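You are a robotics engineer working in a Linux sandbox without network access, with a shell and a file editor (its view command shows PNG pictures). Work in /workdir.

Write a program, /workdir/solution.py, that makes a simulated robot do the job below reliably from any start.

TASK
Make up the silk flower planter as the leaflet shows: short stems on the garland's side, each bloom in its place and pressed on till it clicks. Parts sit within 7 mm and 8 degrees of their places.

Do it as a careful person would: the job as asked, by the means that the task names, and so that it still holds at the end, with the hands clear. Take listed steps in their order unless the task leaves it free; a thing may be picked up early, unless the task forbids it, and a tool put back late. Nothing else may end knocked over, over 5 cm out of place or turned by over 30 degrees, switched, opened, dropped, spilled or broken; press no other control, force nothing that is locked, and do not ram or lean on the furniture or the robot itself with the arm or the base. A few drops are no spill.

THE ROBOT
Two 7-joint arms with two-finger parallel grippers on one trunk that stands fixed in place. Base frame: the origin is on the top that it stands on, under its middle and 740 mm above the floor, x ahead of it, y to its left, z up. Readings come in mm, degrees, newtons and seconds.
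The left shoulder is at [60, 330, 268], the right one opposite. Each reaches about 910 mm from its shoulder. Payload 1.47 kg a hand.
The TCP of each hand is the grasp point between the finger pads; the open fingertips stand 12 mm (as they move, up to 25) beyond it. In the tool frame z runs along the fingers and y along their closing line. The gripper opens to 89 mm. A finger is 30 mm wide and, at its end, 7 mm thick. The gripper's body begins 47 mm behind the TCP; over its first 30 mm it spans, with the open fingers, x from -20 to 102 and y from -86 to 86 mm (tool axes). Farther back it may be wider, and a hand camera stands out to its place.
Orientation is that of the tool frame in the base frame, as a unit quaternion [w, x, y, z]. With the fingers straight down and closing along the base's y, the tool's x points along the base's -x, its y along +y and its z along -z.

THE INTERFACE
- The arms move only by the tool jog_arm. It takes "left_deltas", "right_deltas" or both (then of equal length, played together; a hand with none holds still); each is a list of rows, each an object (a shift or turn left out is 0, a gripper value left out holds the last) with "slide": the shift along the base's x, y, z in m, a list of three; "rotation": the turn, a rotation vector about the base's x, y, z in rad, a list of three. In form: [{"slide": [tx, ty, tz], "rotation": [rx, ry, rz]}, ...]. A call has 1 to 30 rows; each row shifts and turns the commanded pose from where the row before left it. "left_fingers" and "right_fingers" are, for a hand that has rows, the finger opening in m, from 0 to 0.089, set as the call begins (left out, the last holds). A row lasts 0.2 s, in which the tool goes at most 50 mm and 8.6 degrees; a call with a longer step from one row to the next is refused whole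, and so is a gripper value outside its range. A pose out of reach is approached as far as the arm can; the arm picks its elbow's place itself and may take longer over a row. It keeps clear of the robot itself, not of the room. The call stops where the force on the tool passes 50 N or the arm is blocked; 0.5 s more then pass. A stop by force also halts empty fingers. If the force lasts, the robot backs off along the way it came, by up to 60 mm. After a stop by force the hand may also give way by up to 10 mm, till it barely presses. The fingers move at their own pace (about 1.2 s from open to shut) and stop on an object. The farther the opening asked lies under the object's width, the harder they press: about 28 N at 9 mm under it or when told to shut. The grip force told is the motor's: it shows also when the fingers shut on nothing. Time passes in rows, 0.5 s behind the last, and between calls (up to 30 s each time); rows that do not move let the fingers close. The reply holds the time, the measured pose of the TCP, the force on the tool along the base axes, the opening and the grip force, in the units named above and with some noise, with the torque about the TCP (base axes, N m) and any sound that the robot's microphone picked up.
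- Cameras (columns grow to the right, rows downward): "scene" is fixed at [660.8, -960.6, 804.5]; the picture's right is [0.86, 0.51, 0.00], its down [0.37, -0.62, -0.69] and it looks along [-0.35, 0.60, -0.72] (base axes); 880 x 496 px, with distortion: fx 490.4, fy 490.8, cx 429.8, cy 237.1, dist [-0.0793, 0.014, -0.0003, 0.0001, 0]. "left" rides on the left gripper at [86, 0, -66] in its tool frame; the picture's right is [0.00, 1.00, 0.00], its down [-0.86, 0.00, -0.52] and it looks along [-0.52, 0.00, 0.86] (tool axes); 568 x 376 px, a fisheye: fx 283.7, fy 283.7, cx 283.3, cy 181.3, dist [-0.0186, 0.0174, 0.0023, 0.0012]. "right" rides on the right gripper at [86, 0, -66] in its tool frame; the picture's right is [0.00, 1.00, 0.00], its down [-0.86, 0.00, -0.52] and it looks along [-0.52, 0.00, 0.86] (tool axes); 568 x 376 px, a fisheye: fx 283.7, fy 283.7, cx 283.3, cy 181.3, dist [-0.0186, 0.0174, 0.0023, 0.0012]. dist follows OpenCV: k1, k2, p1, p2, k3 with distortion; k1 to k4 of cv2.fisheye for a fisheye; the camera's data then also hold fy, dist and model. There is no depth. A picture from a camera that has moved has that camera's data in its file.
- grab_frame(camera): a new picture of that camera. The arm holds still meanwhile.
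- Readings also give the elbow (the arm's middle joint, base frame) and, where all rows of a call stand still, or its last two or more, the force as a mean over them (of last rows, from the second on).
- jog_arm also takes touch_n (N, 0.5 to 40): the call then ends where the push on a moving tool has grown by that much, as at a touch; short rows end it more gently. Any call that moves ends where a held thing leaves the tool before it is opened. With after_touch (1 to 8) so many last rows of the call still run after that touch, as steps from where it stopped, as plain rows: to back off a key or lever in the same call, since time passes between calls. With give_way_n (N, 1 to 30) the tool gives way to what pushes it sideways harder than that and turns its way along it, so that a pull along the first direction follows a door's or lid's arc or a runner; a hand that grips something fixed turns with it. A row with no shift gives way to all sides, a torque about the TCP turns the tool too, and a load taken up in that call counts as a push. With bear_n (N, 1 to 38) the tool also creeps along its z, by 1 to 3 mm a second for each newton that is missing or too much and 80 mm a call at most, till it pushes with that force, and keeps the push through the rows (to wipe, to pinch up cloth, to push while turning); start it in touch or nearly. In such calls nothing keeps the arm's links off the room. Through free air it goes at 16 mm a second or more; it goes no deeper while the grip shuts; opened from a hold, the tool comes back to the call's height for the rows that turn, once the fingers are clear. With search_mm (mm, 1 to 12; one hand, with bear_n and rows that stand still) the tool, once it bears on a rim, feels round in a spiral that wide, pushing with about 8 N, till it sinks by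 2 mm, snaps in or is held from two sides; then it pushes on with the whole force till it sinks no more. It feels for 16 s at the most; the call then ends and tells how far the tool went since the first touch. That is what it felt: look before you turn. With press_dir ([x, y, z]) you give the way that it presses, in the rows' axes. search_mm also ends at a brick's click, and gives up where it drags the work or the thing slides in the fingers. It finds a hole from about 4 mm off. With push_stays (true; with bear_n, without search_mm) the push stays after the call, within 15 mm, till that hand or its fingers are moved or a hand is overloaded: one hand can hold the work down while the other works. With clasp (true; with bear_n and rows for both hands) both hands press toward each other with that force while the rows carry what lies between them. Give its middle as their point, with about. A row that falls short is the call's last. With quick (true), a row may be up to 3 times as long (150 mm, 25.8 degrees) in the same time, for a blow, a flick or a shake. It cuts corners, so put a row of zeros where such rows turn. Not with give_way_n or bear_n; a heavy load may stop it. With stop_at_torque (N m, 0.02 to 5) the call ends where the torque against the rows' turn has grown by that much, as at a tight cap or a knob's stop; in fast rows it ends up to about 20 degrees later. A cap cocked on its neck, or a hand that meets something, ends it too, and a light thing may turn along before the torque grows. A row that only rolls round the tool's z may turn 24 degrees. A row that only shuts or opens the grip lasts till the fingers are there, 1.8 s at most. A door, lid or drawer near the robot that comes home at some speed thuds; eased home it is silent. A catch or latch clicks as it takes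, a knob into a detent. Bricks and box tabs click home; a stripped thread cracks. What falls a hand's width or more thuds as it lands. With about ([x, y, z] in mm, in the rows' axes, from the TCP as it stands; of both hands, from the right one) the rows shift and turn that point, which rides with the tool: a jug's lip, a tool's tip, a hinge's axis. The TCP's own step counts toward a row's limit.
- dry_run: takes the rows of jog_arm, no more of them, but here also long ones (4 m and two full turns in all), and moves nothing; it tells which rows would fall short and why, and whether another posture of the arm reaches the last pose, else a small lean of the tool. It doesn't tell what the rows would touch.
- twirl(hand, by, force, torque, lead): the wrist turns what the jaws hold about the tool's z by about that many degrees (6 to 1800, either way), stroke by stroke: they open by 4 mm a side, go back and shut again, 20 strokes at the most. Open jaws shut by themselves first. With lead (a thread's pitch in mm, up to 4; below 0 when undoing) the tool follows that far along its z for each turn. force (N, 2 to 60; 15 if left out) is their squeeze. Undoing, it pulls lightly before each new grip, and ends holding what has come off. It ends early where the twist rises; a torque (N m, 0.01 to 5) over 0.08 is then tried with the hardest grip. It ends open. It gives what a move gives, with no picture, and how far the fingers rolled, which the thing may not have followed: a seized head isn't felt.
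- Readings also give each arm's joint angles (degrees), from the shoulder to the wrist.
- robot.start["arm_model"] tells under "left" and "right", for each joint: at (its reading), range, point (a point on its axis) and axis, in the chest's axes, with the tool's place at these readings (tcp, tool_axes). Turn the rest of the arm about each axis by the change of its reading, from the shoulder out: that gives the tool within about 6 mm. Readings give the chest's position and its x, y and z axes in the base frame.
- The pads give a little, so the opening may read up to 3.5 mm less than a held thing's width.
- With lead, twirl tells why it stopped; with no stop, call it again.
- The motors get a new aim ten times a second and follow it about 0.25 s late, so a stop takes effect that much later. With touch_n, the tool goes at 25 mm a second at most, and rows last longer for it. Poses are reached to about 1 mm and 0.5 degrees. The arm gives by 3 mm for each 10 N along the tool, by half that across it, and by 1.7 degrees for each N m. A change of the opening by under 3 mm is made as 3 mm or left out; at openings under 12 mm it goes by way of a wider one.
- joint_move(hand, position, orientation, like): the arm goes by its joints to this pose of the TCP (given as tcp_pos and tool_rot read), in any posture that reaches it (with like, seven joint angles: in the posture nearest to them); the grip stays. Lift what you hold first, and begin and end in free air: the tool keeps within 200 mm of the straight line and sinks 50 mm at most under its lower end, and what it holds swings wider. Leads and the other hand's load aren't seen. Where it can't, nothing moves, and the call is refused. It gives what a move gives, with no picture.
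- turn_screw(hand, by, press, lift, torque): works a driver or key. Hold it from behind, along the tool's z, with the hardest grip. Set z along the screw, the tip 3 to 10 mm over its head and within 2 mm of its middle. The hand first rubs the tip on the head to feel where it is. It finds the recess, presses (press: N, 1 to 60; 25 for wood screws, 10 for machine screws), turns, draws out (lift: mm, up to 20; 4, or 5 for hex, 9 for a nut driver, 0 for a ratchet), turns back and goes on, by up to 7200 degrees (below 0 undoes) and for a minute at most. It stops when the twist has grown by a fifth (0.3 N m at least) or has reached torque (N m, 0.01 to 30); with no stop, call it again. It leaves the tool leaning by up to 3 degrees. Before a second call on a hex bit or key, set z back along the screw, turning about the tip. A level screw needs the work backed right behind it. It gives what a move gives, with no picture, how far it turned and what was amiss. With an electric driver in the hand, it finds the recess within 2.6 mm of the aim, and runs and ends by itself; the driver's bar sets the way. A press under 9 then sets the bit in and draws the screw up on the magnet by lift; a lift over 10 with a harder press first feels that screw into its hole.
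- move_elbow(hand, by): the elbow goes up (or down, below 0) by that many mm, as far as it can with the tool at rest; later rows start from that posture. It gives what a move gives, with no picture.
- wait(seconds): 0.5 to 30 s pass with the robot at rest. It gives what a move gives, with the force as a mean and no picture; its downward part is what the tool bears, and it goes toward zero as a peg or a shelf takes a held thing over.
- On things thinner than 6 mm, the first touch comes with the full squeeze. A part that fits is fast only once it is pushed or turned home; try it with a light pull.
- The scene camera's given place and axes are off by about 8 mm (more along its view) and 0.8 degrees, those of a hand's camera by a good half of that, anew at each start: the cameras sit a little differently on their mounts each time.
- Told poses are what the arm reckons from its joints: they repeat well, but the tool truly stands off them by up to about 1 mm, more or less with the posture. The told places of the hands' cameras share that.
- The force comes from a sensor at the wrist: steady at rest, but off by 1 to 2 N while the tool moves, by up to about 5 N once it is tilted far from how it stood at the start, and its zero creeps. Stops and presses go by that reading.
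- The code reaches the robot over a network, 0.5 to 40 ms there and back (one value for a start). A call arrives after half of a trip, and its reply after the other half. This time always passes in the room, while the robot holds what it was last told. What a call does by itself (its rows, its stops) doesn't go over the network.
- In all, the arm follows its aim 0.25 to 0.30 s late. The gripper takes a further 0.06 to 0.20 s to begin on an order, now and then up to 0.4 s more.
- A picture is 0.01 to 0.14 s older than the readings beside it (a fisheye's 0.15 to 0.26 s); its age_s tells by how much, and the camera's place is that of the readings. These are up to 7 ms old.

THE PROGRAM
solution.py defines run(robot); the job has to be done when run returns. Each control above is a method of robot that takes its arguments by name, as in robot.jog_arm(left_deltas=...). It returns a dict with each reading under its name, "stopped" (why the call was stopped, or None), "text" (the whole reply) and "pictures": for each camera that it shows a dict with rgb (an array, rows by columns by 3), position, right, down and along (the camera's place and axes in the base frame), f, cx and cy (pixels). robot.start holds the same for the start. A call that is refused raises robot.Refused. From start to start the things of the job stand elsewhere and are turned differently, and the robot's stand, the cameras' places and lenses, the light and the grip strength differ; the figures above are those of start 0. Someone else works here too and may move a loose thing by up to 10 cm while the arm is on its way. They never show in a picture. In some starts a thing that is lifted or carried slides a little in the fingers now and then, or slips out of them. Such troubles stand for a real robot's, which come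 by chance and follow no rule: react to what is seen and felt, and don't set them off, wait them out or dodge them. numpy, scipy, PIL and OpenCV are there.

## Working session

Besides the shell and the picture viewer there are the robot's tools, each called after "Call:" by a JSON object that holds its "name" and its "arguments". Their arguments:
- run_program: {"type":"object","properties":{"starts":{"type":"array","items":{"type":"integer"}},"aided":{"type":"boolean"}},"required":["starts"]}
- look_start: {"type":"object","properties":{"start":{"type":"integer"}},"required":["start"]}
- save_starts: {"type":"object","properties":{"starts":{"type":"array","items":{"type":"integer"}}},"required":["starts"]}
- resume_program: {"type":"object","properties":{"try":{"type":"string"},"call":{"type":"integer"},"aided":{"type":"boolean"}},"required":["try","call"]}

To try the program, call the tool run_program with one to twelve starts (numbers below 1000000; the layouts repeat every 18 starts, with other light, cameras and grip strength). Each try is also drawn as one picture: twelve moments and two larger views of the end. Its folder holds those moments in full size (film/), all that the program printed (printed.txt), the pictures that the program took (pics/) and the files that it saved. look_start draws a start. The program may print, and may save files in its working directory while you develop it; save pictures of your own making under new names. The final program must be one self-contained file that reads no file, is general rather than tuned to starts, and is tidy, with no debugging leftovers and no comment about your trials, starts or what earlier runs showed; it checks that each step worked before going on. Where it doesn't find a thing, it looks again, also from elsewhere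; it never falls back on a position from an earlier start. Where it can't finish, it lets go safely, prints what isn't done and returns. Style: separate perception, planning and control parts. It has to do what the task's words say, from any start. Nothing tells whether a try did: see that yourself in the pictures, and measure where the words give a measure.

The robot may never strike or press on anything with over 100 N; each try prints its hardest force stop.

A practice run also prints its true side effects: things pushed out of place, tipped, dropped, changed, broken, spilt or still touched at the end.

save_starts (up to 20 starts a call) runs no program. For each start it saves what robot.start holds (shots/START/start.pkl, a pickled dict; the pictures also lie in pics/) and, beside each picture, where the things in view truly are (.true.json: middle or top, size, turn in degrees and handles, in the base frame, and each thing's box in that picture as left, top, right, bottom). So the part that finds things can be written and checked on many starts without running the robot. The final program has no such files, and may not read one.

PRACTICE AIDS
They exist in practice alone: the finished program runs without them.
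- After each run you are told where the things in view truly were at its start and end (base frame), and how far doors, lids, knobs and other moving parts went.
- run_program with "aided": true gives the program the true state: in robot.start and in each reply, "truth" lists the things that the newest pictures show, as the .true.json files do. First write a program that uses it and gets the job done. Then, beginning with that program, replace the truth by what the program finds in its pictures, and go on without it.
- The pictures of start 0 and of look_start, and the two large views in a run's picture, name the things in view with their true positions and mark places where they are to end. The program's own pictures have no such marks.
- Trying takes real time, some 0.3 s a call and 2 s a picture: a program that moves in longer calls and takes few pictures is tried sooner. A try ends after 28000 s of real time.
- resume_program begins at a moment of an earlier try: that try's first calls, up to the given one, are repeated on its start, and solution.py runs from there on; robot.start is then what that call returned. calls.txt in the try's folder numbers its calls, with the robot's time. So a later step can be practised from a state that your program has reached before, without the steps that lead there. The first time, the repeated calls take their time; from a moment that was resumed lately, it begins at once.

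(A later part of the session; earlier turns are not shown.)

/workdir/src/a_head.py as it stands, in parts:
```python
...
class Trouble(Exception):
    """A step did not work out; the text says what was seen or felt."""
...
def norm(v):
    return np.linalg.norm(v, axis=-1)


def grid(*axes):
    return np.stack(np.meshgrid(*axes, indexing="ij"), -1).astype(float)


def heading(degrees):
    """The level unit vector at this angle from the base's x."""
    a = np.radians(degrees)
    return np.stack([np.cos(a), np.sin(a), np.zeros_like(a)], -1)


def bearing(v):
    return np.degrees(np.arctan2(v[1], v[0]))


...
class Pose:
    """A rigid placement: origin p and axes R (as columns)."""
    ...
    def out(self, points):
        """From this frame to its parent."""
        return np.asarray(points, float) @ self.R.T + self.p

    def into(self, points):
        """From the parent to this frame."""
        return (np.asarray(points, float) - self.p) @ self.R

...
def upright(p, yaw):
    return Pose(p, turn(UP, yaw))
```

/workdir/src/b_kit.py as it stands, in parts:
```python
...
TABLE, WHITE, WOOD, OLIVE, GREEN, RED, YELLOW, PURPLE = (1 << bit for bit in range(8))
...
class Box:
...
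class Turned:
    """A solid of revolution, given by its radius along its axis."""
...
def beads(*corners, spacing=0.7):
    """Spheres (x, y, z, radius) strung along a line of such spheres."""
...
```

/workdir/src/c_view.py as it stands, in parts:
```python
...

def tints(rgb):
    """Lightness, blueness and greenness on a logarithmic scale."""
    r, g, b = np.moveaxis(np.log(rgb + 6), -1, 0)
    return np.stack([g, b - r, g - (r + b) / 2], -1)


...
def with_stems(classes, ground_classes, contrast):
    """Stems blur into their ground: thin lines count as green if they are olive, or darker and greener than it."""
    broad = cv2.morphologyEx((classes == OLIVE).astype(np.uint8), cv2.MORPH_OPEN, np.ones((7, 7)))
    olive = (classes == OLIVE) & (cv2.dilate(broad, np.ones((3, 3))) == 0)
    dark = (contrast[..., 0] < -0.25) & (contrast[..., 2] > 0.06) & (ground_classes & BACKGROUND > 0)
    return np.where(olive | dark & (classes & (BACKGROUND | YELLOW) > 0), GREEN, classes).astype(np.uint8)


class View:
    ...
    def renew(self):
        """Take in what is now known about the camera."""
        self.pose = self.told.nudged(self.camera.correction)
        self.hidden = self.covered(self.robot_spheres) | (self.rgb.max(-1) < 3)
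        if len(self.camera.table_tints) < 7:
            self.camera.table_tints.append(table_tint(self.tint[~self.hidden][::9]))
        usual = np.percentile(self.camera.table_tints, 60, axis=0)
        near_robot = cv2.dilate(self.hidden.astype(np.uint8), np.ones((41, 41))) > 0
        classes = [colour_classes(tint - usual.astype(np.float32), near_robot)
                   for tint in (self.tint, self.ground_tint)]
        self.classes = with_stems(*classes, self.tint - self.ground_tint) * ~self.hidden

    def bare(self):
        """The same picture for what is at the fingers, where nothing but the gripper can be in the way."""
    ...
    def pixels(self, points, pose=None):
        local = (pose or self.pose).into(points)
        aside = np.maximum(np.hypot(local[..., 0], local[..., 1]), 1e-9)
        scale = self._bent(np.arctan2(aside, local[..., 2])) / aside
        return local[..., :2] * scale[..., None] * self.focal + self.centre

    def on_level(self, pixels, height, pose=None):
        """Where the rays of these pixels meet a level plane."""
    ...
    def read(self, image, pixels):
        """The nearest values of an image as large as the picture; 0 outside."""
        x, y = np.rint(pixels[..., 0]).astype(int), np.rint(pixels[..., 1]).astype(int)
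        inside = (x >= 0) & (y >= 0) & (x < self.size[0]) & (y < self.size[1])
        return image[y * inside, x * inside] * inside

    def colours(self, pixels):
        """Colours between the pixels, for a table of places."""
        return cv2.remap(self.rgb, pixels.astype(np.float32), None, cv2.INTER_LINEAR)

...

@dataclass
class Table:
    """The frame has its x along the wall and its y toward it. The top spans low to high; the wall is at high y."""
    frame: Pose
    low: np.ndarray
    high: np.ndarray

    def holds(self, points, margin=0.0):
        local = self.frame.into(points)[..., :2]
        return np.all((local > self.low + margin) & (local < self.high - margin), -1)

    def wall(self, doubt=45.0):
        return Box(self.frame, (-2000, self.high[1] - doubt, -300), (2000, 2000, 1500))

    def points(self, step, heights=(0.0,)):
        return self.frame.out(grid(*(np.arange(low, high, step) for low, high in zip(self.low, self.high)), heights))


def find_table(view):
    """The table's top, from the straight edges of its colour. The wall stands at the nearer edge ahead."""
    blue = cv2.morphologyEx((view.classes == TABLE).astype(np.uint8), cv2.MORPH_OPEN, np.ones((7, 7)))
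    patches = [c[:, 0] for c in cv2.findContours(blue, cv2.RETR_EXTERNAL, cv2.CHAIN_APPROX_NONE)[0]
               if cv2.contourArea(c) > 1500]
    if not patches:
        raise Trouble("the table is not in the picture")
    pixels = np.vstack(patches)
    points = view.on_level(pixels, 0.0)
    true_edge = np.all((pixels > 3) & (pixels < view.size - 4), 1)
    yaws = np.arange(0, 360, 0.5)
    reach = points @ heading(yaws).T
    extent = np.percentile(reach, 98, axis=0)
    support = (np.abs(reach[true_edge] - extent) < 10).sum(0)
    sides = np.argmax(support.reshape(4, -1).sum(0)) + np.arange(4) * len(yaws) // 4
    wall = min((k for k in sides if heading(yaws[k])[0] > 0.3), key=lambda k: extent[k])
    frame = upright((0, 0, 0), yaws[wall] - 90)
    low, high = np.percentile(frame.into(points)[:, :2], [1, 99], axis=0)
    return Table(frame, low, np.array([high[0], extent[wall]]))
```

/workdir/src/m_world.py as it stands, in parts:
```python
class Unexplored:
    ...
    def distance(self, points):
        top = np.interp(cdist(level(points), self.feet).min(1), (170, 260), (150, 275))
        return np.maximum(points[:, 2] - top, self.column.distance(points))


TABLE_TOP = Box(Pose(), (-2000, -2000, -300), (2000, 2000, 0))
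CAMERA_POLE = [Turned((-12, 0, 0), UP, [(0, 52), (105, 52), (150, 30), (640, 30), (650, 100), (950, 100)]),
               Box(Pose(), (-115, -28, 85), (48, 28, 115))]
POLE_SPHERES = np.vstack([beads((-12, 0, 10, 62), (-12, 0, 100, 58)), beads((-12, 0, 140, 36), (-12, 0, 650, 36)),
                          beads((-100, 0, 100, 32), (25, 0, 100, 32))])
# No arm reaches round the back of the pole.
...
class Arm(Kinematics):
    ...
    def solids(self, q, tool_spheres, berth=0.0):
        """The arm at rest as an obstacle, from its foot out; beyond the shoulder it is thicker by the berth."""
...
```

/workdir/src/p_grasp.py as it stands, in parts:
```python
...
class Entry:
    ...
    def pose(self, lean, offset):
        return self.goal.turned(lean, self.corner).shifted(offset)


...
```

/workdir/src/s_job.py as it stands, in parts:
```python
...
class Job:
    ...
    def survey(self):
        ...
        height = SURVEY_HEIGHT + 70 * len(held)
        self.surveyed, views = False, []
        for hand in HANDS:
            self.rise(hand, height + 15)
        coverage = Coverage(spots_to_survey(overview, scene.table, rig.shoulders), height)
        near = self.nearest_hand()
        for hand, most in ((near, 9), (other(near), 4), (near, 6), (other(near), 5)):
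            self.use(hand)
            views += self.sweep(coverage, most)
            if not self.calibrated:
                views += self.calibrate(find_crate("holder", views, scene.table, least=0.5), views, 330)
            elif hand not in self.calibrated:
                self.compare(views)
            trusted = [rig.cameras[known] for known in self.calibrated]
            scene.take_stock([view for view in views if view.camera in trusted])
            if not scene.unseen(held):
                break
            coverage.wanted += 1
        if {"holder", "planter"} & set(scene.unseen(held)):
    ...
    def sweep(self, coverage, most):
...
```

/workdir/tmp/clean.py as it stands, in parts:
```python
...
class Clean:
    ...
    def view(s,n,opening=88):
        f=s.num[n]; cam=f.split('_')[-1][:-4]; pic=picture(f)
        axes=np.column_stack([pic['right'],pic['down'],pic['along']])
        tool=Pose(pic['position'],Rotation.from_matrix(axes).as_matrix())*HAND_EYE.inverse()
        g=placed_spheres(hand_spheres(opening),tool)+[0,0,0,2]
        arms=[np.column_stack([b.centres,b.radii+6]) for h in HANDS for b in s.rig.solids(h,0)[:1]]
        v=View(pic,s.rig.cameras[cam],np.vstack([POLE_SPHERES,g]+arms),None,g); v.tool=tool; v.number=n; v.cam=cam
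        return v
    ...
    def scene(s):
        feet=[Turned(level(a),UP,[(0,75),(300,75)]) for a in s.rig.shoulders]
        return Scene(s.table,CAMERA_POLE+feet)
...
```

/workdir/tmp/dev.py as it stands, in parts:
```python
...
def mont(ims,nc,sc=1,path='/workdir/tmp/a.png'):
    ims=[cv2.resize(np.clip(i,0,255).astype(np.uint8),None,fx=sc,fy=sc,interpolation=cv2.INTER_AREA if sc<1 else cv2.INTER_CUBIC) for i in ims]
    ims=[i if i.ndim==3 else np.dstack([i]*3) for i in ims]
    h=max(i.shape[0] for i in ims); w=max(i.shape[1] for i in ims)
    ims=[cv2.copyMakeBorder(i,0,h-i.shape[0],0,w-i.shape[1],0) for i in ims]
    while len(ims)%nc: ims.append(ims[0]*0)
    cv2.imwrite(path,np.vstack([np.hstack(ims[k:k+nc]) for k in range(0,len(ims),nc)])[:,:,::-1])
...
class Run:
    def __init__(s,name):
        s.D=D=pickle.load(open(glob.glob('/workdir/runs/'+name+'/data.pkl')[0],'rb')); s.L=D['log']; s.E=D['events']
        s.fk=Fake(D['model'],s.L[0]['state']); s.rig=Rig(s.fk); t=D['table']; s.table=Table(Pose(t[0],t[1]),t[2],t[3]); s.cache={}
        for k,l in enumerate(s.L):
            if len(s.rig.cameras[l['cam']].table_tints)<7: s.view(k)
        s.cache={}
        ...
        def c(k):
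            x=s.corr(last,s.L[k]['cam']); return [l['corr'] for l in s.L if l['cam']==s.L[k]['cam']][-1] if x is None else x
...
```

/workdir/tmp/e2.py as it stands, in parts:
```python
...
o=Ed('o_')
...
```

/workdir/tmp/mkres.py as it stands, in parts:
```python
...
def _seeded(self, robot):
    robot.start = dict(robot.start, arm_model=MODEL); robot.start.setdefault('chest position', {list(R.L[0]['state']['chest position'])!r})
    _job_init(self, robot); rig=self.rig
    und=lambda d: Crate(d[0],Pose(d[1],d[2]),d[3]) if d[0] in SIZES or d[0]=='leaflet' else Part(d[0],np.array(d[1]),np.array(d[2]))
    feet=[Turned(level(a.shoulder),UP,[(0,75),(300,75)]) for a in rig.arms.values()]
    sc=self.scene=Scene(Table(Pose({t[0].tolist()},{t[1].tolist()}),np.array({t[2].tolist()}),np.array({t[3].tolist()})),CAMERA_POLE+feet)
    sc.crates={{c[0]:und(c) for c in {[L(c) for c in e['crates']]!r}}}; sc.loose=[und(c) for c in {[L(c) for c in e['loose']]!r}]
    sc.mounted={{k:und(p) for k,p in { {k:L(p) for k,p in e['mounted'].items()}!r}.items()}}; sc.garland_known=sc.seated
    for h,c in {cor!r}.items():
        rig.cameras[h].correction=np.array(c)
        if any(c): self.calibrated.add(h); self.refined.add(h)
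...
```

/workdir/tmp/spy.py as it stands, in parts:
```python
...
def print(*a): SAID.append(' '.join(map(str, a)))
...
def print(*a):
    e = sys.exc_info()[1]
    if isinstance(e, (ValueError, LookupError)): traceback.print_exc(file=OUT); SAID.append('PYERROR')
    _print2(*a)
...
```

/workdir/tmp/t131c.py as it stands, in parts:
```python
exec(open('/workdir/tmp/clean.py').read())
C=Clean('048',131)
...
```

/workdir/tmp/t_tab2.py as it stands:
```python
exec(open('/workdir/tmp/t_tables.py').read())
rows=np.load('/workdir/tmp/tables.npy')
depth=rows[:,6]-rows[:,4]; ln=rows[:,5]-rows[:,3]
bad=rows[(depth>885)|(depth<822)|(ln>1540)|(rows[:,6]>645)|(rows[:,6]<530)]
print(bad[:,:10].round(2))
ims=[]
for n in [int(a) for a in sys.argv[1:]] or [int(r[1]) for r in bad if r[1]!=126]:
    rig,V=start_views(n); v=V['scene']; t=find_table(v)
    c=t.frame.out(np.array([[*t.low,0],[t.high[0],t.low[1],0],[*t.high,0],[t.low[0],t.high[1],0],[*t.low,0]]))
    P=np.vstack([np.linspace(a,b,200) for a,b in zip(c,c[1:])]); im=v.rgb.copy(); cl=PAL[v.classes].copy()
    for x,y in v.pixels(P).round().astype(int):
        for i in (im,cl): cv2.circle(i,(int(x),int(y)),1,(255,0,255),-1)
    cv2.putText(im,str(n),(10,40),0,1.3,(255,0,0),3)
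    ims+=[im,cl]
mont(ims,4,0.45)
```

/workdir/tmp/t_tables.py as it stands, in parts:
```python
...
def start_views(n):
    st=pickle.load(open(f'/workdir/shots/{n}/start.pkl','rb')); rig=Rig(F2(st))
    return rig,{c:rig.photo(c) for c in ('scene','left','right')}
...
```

View /workdir/tmp/a.png

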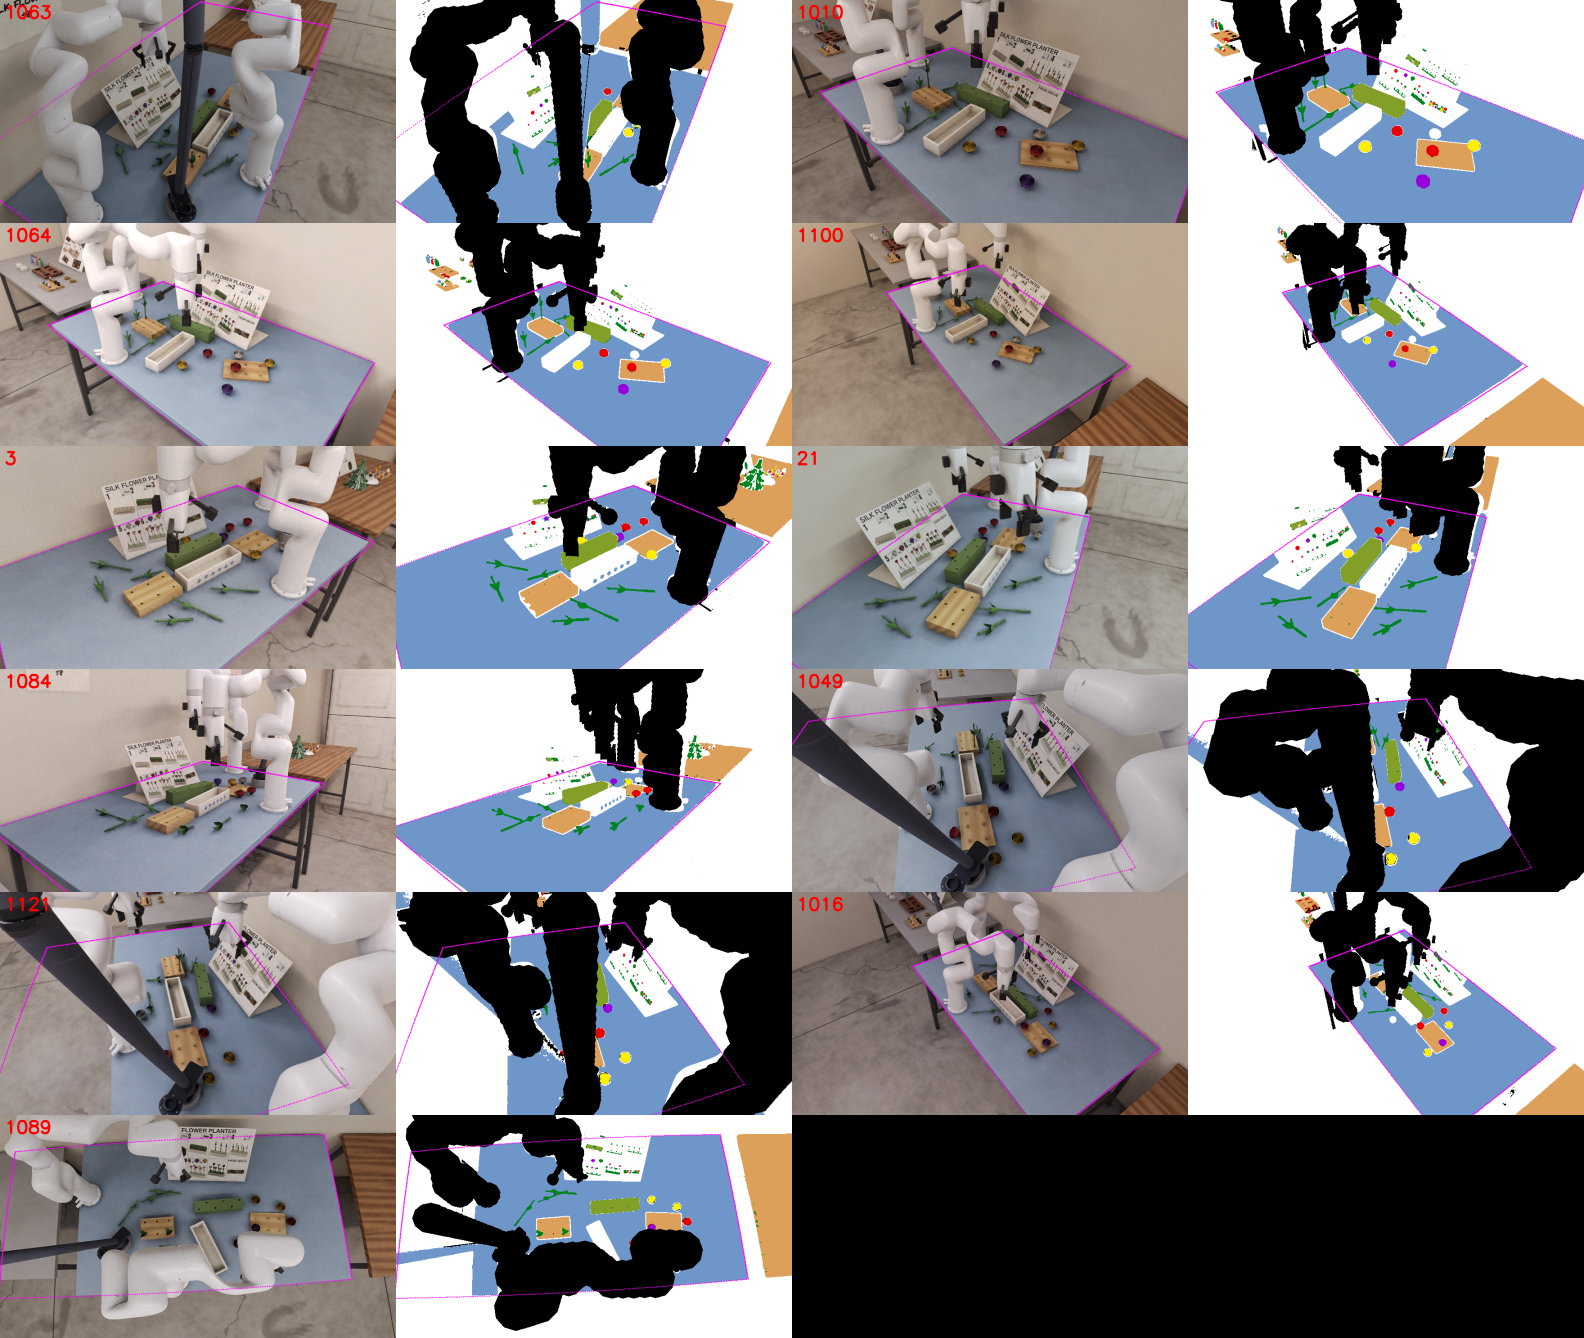

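```bash
cd /workdir; cat > tmp/t_pole.py <<'EOF'
exec(open('/workdir/tmp/t_tables.py').read())
exec(open('/workdir/tmp/clean.py').read())
G=grid(np.arange(1100,-20,-3.),[0],np.arange(-450,350,3.))[:,0][...,::-1]
def warp(v,label):
    im=v.colours(v.pixels(G))*1.3; im[(v.pose.into(G)[...,2]<20)]=0; im=np.clip(im,0,255).astype(np.uint8).copy()
    for z in range(0,1100,100): cv2.line(im,(0,(1100-z)//3),(300,(1100-z)//3),(255,255,0),1)
    for x in range(-400,350,100): cv2.line(im,((x+450)//3,0),((x+450)//3,400),(255,255,0) if x else (255,0,0),1)
    cv2.putText(im,label,(5,20),0,0.6,(255,0,255),2); return im
ims=[]
for n in (1063,1049,1121,1089,1,19,9,27,5,23):
    rig,V=start_views(n); v=V['scene']; print(n,v.pose.p); ims.append(warp(v,str(n)))
C=Clean('048',125)
for n in (939,952,921,931): ims.append(warp(C.view(n),'h%d'%n))
C=Clean('048',131)
for n in (440,): ims.append(warp(C.view(n),'h%d'%n))
mont(ims,5,1)
EOF
python3 tmp/t_pole.py
```

```text
1063 [-574.8  126.   919.6]
1049 [-180.9 -180.2  777.1]
1121 [-211.  -150.9  772.5]
1089 [ 161.  -348.4 1122.7]
1 [  382.8 -1415.3   617.4]
19 [ 700.2 -927.4  682.6]
9 [  261.2 -1133.1   636.6]
27 [ 503.8 -921.5  904. ]
5 [ 441.4 1606.6 1140.5]
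23 [318.1 891.9 833.3]
```

View /workdir/tmp/a.png

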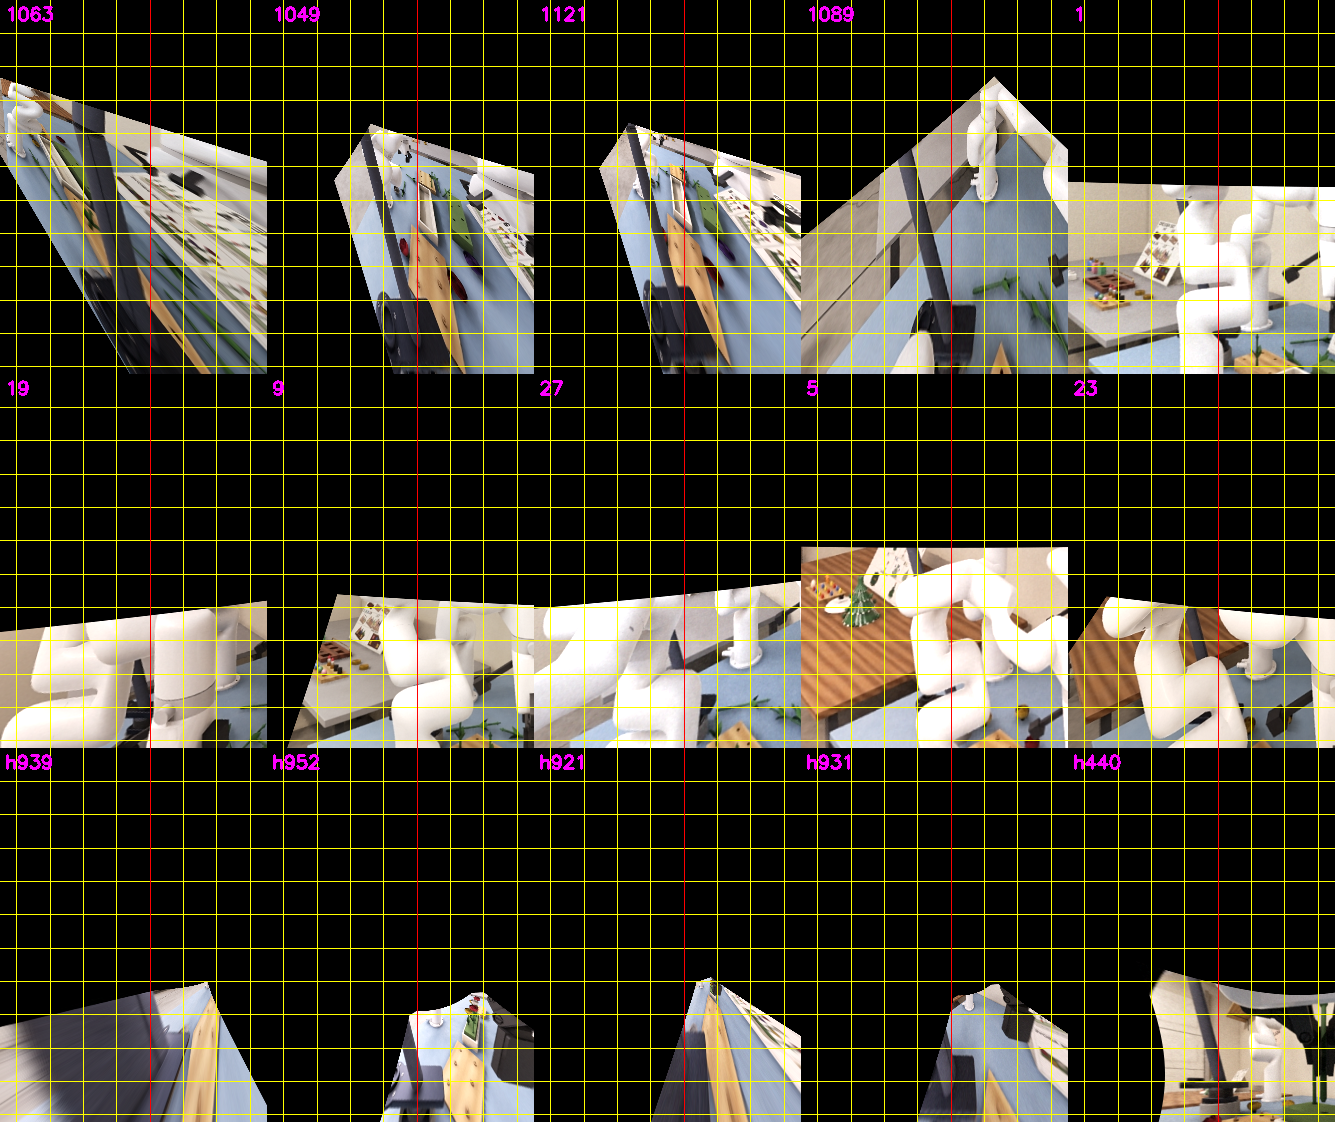

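```bash
cd /workdir; cat runs/048_start126/printed.txt | cut -c1-260 | head -6; grep -h "stopped" runs/0[34]*/printed.txt | sed 's/[0-9]\+/N/g' | cut -c1-170 | sort | uniq -c | sort -rn | head; grep -n "table\.\|\.wall()" src/*.py | grep -v "^src/c_view" | cut -c1-190
```

```text
Trouble: the left arm was stopped on its way: stopped (left hand): the force on the tool passed its limit at 68 N (the readings are from after the stop); the commanded pose is now the measured one.
Trouble: the left arm was stopped on its way: stopped (left hand): the force on the tool passed its limit at 50 N (the readings are from after the stop); the commanded pose is now the measured one.
Trouble: the left arm was stopped on its way: stopped (left hand): the force on the tool passed its limit at 67 N (the readings are from after the stop); the commanded pose is now the measured one.
Trouble: the left arm was stopped on its way: stopped (left hand): the force on the tool passed its limit at 50 N (the readings are from after the stop); the commanded pose is now the measured one.
Trouble: the left arm was stopped on its way: stopped (left hand): the force on the tool passed its limit at 50 N (the readings are from after the stop); the commanded pose is now the measured one.
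Trouble: the left arm was stopped on its way: stopped (left hand): the force on the tool passed its limit at 59 N (the readings are from after the stop); the commanded pose is now the measured one.
     16 Trouble: the left arm was stopped on its way: stopped (left hand): the force on the tool passed its limit at N N (the readings are from after the stop); the commanded pos
      5 Trouble: the right arm was stopped: stopped in row N (right hand): the held thing left the tool; the commanded pose is now the measured one.
      5 Trouble: the right arm was stopped on its way: stopped (right hand): the held thing left the tool; the commanded pose is now the measured one.
      3 Trouble: the left arm was stopped: stopped in row N (left hand): the held thing left the tool; the commanded pose is now the measured one. | The planter is made up.
      3 Trouble: the left arm was stopped: stopped in row N (left hand): the held thing left the tool; the commanded pose is now the measured one.
      2 Trouble: the left arm was stopped on its way: stopped (left hand): the held thing left the tool; the commanded pose is now the measured one.
      1 stopped None
      1 ped: stopped in row N (left hand): the held thing left the tool; the commanded pose is now the measured one. | Trouble: the right arm was stopped: stopped in row N (right
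      1 Trouble: the short stem sticks N mm above its place. | Trouble: the right arm was stopped on its way: stopped (right hand): the held thing left the tool; the commanded po
      1 Trouble: the right arm was stopped: stopped in row N (right hand): the held thing left the tool; the commanded pose is now the measured one. | The planter is made up.
src/d_fit.py:180:    cells = table.points(5.0, [height])[:, :, 0]
src/d_fit.py:185:        crate = Crate(kind, Pose(level(cells[cell]) + floor * UP, table.frame.R @ turn(UP, yaw)), floor > 0)
src/e_find.py:10:        cells = table.points(self.COARSE, np.arange(self.COARSE / 2, 200, self.COARSE)).reshape(-1, 3)
src/e_find.py:11:        self.cells = cells[table.holds(cells, 10)]
src/e_find.py:20:                pale = [np.isfinite(box.crossed(eye, points)) for box in self.pale] + [~self.table.holds(ground, 25)]
src/e_find.py:29:        within = self.FINE * grid(*[(-1, 0, 1)] * 3).reshape(-1, 3) @ self.table.frame.R.T
src/f_scene.py:3:    """What is known of the things on the table. Mounted parts are kept by (hole, kind), in the holder's frame.
src/f_scene.py:29:        return [self.table.wall()] + [solid for thing in things for solid in thing.solids()]
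src/f_scene.py:85:        """Find everything afresh in pictures of the whole table."""
src/m_world.py:5:        self.column = Box(table.frame, (*table.low - 40, -2000), (*table.high + 40, 2000))
src/o_look.py:66:    """The spots within the arms' reach at which the fixed camera does not show bare table."""
src/o_look.py:67:    spots = table.points(35.0).reshape(-1, 3)
src/o_look.py:69:    spots = spots[(reach < 800) & (reach > 70) & (spots[:, 0] > -40) & (table.wall().distance(spots) > 70)]
src/p_grasp.py:351:    spots = scene.table.points(45.0).reshape(-1, 3)
src/p_grasp.py:353:    spots = spots[scene.table.holds(spots, 110) & handy]
src/s_job.py:113:        return [self.scene.table.wall(), TABLE_TOP, Unexplored(self.scene.table, self.rig.shoulders)]
src/s_job.py:121:        work = planter.middle if planter else table.frame.out([*(table.low + table.high) / 2, 0])
src/s_job.py:134:        middle = table.frame.into(self.rig.arms[self.nearest_hand()].shoulder)[0]
src/s_job.py:135:        work = Box(table.frame, (middle - 420, table.low[1] + 140, 0), (middle + 420, table.high[1] - 150, 600))
src/s_job.py:212:        """Bring an arm up from among the things that are known, to over whatever else may stand on the table."""
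src/s_job.py:214:        room = (scene.room() if scene.crates else [scene.table.wall()]) + [TABLE_TOP]
```

```bash
cd /workdir; python3 - <<'EOF'
import re
def sub(f,a,b,n=1):
    s=open(f).read(); assert s.count(a)>=1,(f,a); open(f,'w').write(s.replace(a,b) if n==0 else s.replace(a,b,n))
f='src/c_view.py'
sub(f,'''        self.classes = with_stems(*classes, self.tint - self.ground_tint) * ~self.hidden
''','''        classes = with_stems(*classes, self.tint - self.ground_tint)
        self.classes = np.where((classes == TABLE) & (self.rgb[..., 0] > BURNT_OUT), WHITE, classes) * ~self.hidden
''')
sub(f,'''def tints(rgb):''','''BURNT_OUT = 240


def tints(rgb):''')
s=open(f).read()
s=s[:s.index('@dataclass\nclass Table:')]+'''@dataclass
class Table:
    """The frame has its x along the wall and its y toward it. The top spans low to high; the wall is at high y,
    or nearer by the doubt."""
    frame: Pose
    low: np.ndarray
    high: np.ndarray
    doubt: float

    def holds(self, points, margin=0.0):
        local = self.frame.into(points)[..., :2]
        return np.all((local > self.low + margin) & (local < self.high - margin), -1)

    def wall(self):
        """Its solids. Higher up, where the arms swing, it gets a wider berth."""
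        return [Box(self.frame, (-2000, self.high[1] - self.doubt - berth, foot), (2000, 2000, 1500))
                for berth, foot in ((0, -300), (35, 200))]

    def points(self, step, heights=(0.0,)):
        return self.frame.out(grid(*(np.arange(low, high, step) for low, high in zip(self.low, self.high)), heights))


def table_outline(view):
    """Points round the patches of the table's colour, and which of them lie in plain sight."""
    blue = cv2.morphologyEx((view.classes == TABLE).astype(np.uint8), cv2.MORPH_OPEN, np.ones((7, 7)))
    patches = [c[:, 0] for c in cv2.findContours(blue, cv2.RETR_EXTERNAL, cv2.CHAIN_APPROX_NONE)[0]
               if cv2.contourArea(c) > 1500]
    pixels = np.vstack(patches + [np.zeros((0, 2))])
    plain = cv2.erode((~view.hidden).astype(np.uint8), np.ones((9, 9)), borderValue=0)
    return view.on_level(pixels, 0.0), view.read(plain, pixels) > 0


def find_table(view):
    """The table's top, roughly, from the straight edges of its colour. The wall stands at the nearer edge ahead."""
    points, plain = table_outline(view)
    if plain.sum() < 100:
        raise Trouble("the table is not in the picture")
    yaws = np.arange(0, 360, 0.5)
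    reach = points @ heading(yaws).T
    extent = np.percentile(reach, 98, axis=0)
    support = (np.abs(reach[plain] - extent) < 10).sum(0)
    sides = np.argmax(support.reshape(4, -1).sum(0)) + np.arange(4) * len(yaws) // 4
    wall = min((k for k in sides if heading(yaws[k])[0] > 0.3), key=lambda k: extent[k])
    frame = upright((0, 0, 0), yaws[wall] - 90)
    low, high = np.percentile(frame.into(points)[:, :2], [1, 99], axis=0)
    return Table(frame, low, np.array([high[0], extent[wall]]), 65.0)


def measure_table(table, views):
    """The table with those of its edges placed anew that these close pictures show."""
    points = np.vstack([points[plain & (norm(points - view.pose.p) < 750)]
                        for view in views for points, plain in [table_outline(view)]])
    former, options = np.concatenate([table.low, table.high]), []
    places = former[:, None] + np.arange(-130, 131)
    for yaw in sorted(np.arange(-3, 3.1, 0.25), key=abs):
        frame = table.frame * upright((0, 0, 0), yaw)
        local = np.sort(np.tile(frame.into(points)[:, :2], 2).T)
        counts = np.array([np.searchsorted(row, at + 4) - np.searchsorted(row, at - 4) for row, at in zip(local, places)])
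        options.append((counts.max(1), frame, places[np.arange(4), counts.argmax(1)]))
    counts, frame, found = max(options, key=lambda option: option[0].sum())
    if counts[3] < 150:
        return table
    return Table(frame, *np.where(counts >= 150, found, former).reshape(2, 2), 10.0)


'''
open(f,'w').write(s)
sub('src/f_scene.py','return [self.table.wall()] + [solid','return self.table.wall() + [solid')
sub('src/o_look.py','(table.wall().distance(spots) > 70)]','(table.frame.into(spots)[:, 1] < table.high[1] - 115)]')
sub('src/o_look.py','''    spots = spots[(reach < 800) & (reach > 70) & (spots[:, 0] > -40) & (table.frame.into(spots)[:, 1] < table.high[1] - 115)]
''','''    from_wall = table.high[1] - table.frame.into(spots)[:, 1]
    spots = spots[(reach < 800) & (reach > 70) & (spots[:, 0] > -40) & (from_wall > 115)]
''')
f='src/s_job.py'
sub(f,'return [self.scene.table.wall(), TABLE_TOP,','return [*self.scene.table.wall(), TABLE_TOP,')
sub(f,'else [scene.table.wall()])','else scene.table.wall())')
sub(f,'''            views += self.sweep(coverage, most)
''','''            views += self.sweep(coverage, most)
            scene.table = measure_table(scene.table, views)
''')
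f='src/m_world.py'
sub(f,'''               Box(Pose(), (-115, -28, 85), (48, 28, 115))]
POLE_SPHERES = np.vstack([beads((-12, 0, 10, 62), (-12, 0, 100, 58)), beads((-12, 0, 140, 36), (-12, 0, 650, 36)),
''','''               Turned((-12, 0, 100), (-0.215, 0, 1), [(0, 22), (900, 22)]), Box(Pose(), (-115, -28, 85), (48, 28, 115))]
POLE_SPHERES = np.vstack([beads((-12, 0, 10, 62), (-12, 0, 100, 58)), beads((-20, 0, 140, 32), (-184, 0, 900, 36)),
''')
EOF
python3 tmp/t_tables.py all 2>&1 | head -18; python3 tmp/t_tab2.py 126 1063 1049 1121 1089 1064 1139 1147
```

```text
0 11 yaw 45.0 44.5 46.00000000000001 low [-262. -271.] high [1164.  587.] wall 521.0 625.0 depth 813.0 874.0 len 1324.0 1514.0
1 10 yaw 45.0 43.50000000000001 46.5 low [-301. -274.] high [1103.  578.] wall 554.0 623.0 depth 832.0 861.0 len 1287.0 1477.0
2 10 yaw 44.75 44.00000000000001 46.5 low [-252. -264.] high [1193.  590.] wall 547.0 642.0 depth 843.0 896.0 len 1342.0 1536.0
3 10 yaw -45.50000000000001 -46.0 -44.50000000000002 low [-1130.  -268.] high [303. 577.] wall 535.0 629.0 depth 821.0 890.0 len 1238.0 1467.0
4 10 yaw -44.750000000000014 -47.000000000000014 -44.50000000000002 low [-1149.  -262.] high [297. 579.] wall 482.0 623.0 depth 821.0 864.0 len 1333.0 1475.0
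5 11 yaw -45.0 -45.50000000000001 -44.0 low [-1156.  -261.] high [283. 591.] wall 553.0 619.0 depth 838.0 877.0 len 1268.0 1465.0
6 10 yaw 45.0 44.5 46.5 low [-263. -267.] high [1160.  583.] wall 543.0 614.0 depth 829.0 868.0 len 1273.0 1463.0
7 10 yaw -45.50000000000001 -46.0 -44.0 low [-1144.  -266.] high [273. 584.] wall 551.0 631.0 depth 837.0 876.0 len 1122.0 1441.0
8 10 yaw 44.75 44.00000000000001 45.50000000000001 low [-245. -266.] high [1174.  587.] wall 563.0 672.0 depth 849.0 871.0 len 1367.0 1453.0
9 10 yaw 44.75 43.50000000000001 46.00000000000001 low [-262. -270.] high [1186.  582.] wall 552.0 611.0 depth 827.0 863.0 len 1359.0 1471.0
10 10 yaw -45.25 -46.0 -44.50000000000002 low [-1150.  -258.] high [281. 592.] wall 543.0 639.0 depth 832.0 876.0 len 1257.0 1488.0
11 10 yaw 45.50000000000001 44.00000000000001 46.5 low [-248. -269.] high [1191.  584.] wall 545.0 608.0 depth 834.0 867.0 len 1381.0 1454.0
12 10 yaw -45.0 -46.5 -44.50000000000002 low [-1123.  -262.] high [265. 584.] wall 558.0 599.0 depth 837.0 862.0 len 1270.0 1464.0
13 10 yaw 45.0 44.00000000000001 46.00000000000001 low [-251. -267.] high [1160.  588.] wall 552.0 628.0 depth 832.0 877.0 len 1240.0 1440.0
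14 9 yaw 45.0 44.00000000000001 45.0 low [-247. -271.] high [1191.  576.] wall 554.0 600.0 depth 833.0 861.0 len 1416.0 1473.0
15 9 yaw -45.50000000000001 -46.5 -44.50000000000002 low [-1118.  -262.] high [298. 586.] wall 540.0 630.0 depth 839.0 866.0 len 1311.0 1483.0
16 9 yaw -45.0 -46.0 -43.50000000000001 low [-1092.  -262.] high [295. 592.] wall 556.0 622.0 depth 836.0 870.0 len 1267.0 1484.0
17 10 yaw -45.0 -46.0 -44.50000000000002 low [-1069.  -260.] high [296. 588.] wall 551.0 605.0 depth 844.0 869.0 len 1260.0 1447.0
[[    0.     126.      46.    -270.    -291.75  1172.54   521.02     5.36     0.11    39.77]
 [    2.    1010.      44.    -345.36  -263.12  1185.13   633.       4.78     0.13     0.  ]
 [    2.    1064.      44.5   -283.24  -250.09  1202.69   642.32     5.16     0.15     2.85]
 [    2.    1100.      44.    -371.76  -244.71  1163.93   640.47     4.92     0.07     0.03]
 [    3.       3.     -45.5  -1158.51  -260.84   308.16   629.18     5.07     0.11     0.01]
 [    3.      21.     -46.   -1053.98  -286.28   240.52   535.12     4.95     0.23     0.  ]
 [    4.    1084.     -47.   -1176.07  -339.36   157.26   481.58     5.03     0.16     0.32]
 [    8.    1016.      44.    -260.65  -199.21  1182.63   672.16     4.79     0.2      0.  ]]
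```

View /workdir/tmp/a.png

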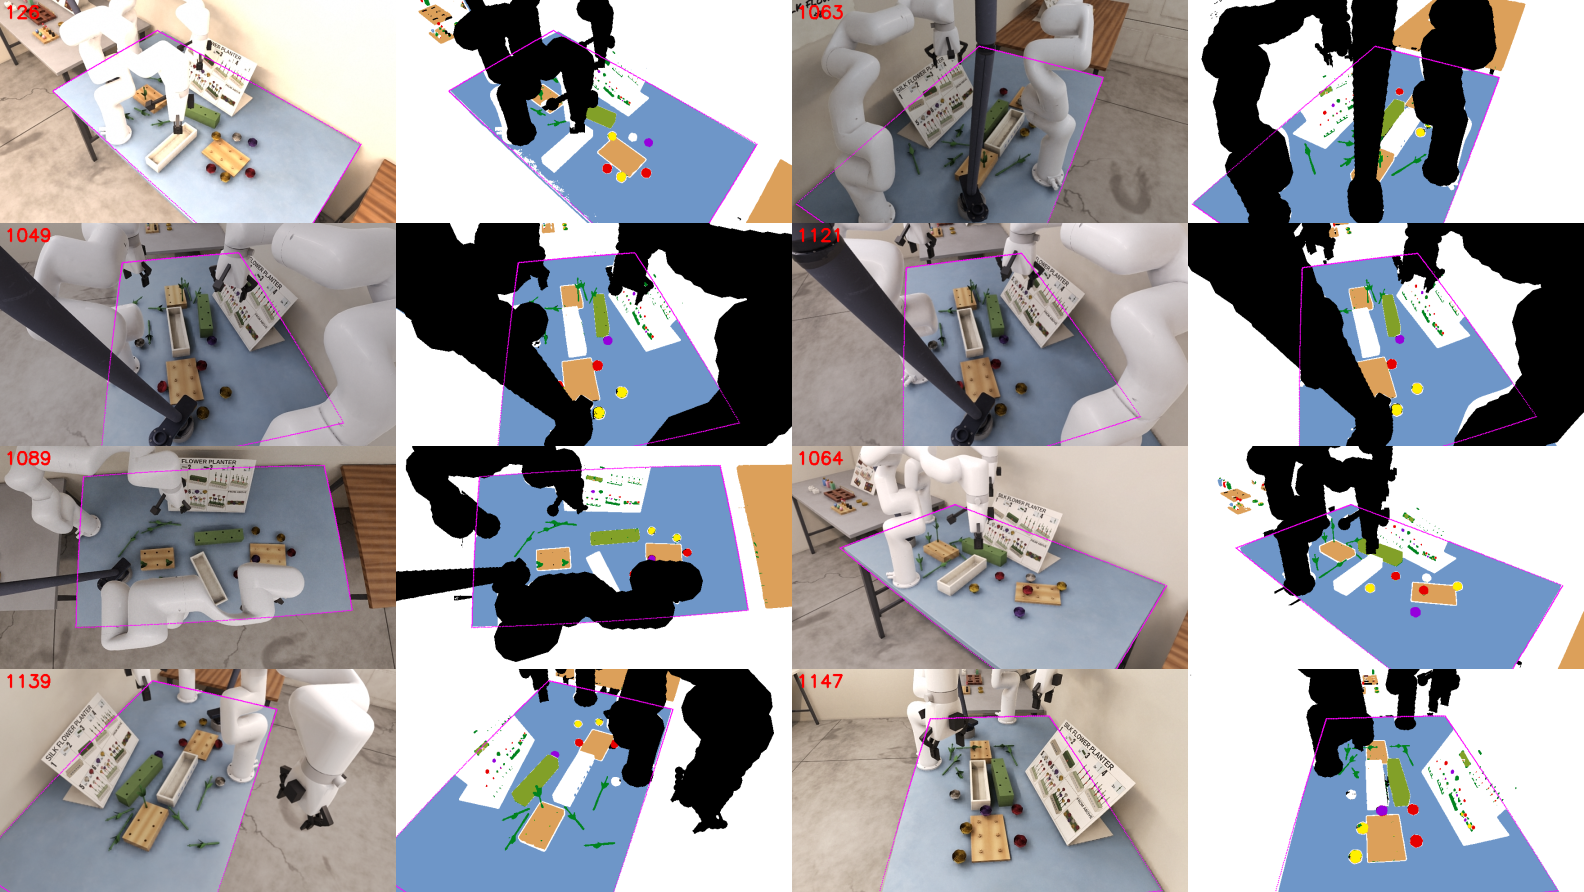

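```bash
cd /workdir; cat > tmp/t_meas.py <<'EOF'
exec(open('/workdir/tmp/dev.py').read())
for d in sorted(glob.glob('/workdir/runs/03[27]_start*/data.pkl')):
    nm=d.split('/')[-2]; R=Run(nm)
    ks=[]
    for k,l in enumerate(R.L[1:],1):
        if l['tag']!='sweep': break
        ks.append(k)
    t0=find_table(R.view(0))
    raw=[R.view(k,np.zeros(6)) for k in ks]
    t=time.time(); a=measure_table(t0,raw); dt=time.time()-t
    off=[measure_table(Table(t0.frame*upright((0,0,0),y),t0.low+s,t0.high+s,65.),raw) for s,y in ((80,1.2),(-80,-1.2))]
    cal=R.views(ks,last=len(R.L)-1); b=measure_table(a,cal)
    f=lambda t:f"{bearing(t.frame.R[:,1]):5.1f} {t.low.round()} {t.high.round()} {t.doubt:.0f}"
    print(nm[4:],len(ks),'|',f(t0),'|',f(a),'|',f(b),'|',[round(o.high[1]) for o in off],round(dt,2))
EOF
python3 tmp/t_meas.py
```

```text
Traceback (most recent call last):
  File "/workdir/tmp/t_meas.py", line 3, in <module>
    nm=d.split('/')[-2]; R=Run(nm)
                           ~~~^^^^
  File "<string>", line 68, in __init__
TypeError: Table.__init__() missing 1 required positional argument: 'doubt'
```

```bash
cd /workdir; sed -i 's/s.table=Table(Pose(t\[0\],t\[1\]),t\[2\],t\[3\])/s.table=Table(Pose(t[0],t[1]),t[2],t[3],10.)/' tmp/dev.py; sed -i 's/np.array({t\[3\].tolist()})),CAMERA_POLE/np.array({t[3].tolist()}),10.),CAMERA_POLE/' tmp/mkres.py; python3 tmp/t_meas.py
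```

```text
start48 10 | -46.0 [-1003.  -288.] [245. 541.] 65 | -45.0 [-1133.  -252.] [269. 568.] 10 | -45.0 [-1144.  -257.] [288. 581.] 10 | [568, 568] 0.03
start49 10 |  45.5 [-241. -263.] [1064.  575.] 65 |  45.0 [-247. -255.] [1190.  584.] 10 |  45.0 [-246. -256.] [1187.  584.] 10 | [584, 584] 0.02
start50 10 |  44.5 [-244. -245.] [1205.  612.] 65 |  44.8 [-241. -250.] [1205.  594.] 10 |  45.0 [-248. -256.] [1187.  586.] 10 | [595, 595] 0.02
start51 10 | -45.0 [-1159.  -280.] [278. 571.] 65 | -44.5 [-1159.  -257.] [283. 586.] 10 | -45.2 [-1159.  -259.] [288. 579.] 10 | [587, 588] 0.02
start52 10 | -45.5 [-934. -275.] [298. 569.] 65 | -45.0 [-934. -258.] [290. 587.] 10 | -45.0 [-934. -256.] [289. 584.] 10 | [587, 587] 0.02
start53 10 | -45.5 [-1123.  -277.] [334. 589.] 65 | -45.3 [-1145.  -267.] [283. 589.] 10 | -45.0 [-1148.  -258.] [288. 584.] 10 | [589, 590] 0.02
start54 10 |  44.5 [-264. -258.] [1184.  597.] 65 |  45.2 [-256. -266.] [1184.  592.] 10 |  45.0 [-246. -254.] [1184.  585.] 10 | [592, 592] 0.02
start55 10 |  45.5 [-294. -280.] [1143.  567.] 65 |  45.0 [-298. -257.] [1139.  589.] 10 |  45.0 [-296. -256.] [1137.  585.] 10 | [589, 589] 0.02
start56 10 |  44.0 [-293. -226.] [1175.  640.] 65 |  45.5 [-238. -261.] [1207.  583.] 10 |  45.0 [-245. -256.] [1189.  585.] 10 | [599, 584] 0.02
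start57 10 | -46.5 [-1070.  -281.] [273. 549.] 65 | -44.5 [-1152.  -250.] [293. 591.] 10 | -45.0 [-1145.  -255.] [286. 584.] 10 | [591, 590] 0.02
start58 10 | -45.0 [-1122.  -257.] [296. 603.] 65 | -44.2 [-1138.  -243.] [279. 581.] 10 | -45.0 [-1146.  -255.] [286. 586.] 10 | [581, 581] 0.02
start59 10 | -45.0 [-1141.  -262.] [327. 599.] 65 | -44.8 [-1156.  -249.] [282. 581.] 10 | -44.8 [-1151.  -257.] [287. 583.] 10 | [581, 581] 0.02
start84 10 | -46.0 [-1162.  -283.] [263. 554.] 65 | -45.5 [-1140.  -255.] [277. 577.] 10 | -44.8 [-1148.  -253.] [288. 585.] 10 | [577, 577] 0.03
start85 10 |  46.5 [-255. -304.] [1046.  533.] 65 |  45.0 [-227. -256.] [1176.  571.] 10 |  45.0 [-247. -257.] [1186.  583.] 10 | [571, 572] 0.02
start86 10 |  44.5 [-226. -259.] [1064.  578.] 65 |  45.0 [-243. -243.] [1180.  581.] 10 |  45.0 [-246. -256.] [1189.  582.] 10 | [581, 581] 0.02
start87 10 | -45.0 [-1148.  -268.] [304. 578.] 65 | -44.5 [-1138.  -251.] [279. 575.] 10 | -45.0 [-1147.  -256.] [288. 582.] 10 | [575, 576] 0.03
start88 10 | -45.0 [-1129.  -271.] [280. 581.] 65 | -45.2 [-1144.  -253.] [283. 580.] 10 | -45.0 [-1146.  -255.] [288. 583.] 10 | [580, 580] 0.02
start89 10 | -44.0 [-1100.  -259.] [282. 596.] 65 | -45.2 [-1157.  -262.] [297. 582.] 10 | -45.0 [-1146.  -257.] [287. 583.] 10 | [582, 582] 0.02
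start90 10 |  44.0 [-251. -266.] [1165.  590.] 65 |  45.2 [-244. -268.] [1196.  583.] 10 |  44.8 [-243. -254.] [1194.  583.] 10 | [583, 583] 0.02
start91 10 |  45.0 [-338. -266.] [1057.  585.] 65 |  45.2 [-292. -250.] [1133.  590.] 10 |  45.0 [-296. -256.] [1136.  586.] 10 | [589, 589] 0.02
start92 10 |  44.5 [-255. -231.] [1194.  622.] 65 |  45.2 [-250. -261.] [1194.  582.] 10 |  44.8 [-245. -254.] [1188.  585.] 10 | [584, 583] 0.02
start93 10 | -45.5 [-1159.  -292.] [270. 544.] 65 | -45.0 [-1145.  -265.] [279. 577.] 10 | -45.0 [-1142.  -255.] [286. 582.] 10 | [577, 577] 0.02
start94 10 | -45.0 [-1113.  -260.] [301. 599.] 65 | -45.0 [-1159.  -267.] [297. 592.] 10 | -44.8 [-1147.  -254.] [287. 584.] 10 | [592, 592] 0.02
start95 10 | -45.5 [-1176.  -280.] [ 91. 576.] 65 | -44.3 [-1141.  -241.] [ 91. 579.] 10 | -44.8 [-1147.  -253.] [ 91. 586.] 10 | [579, 579] 0.02
```

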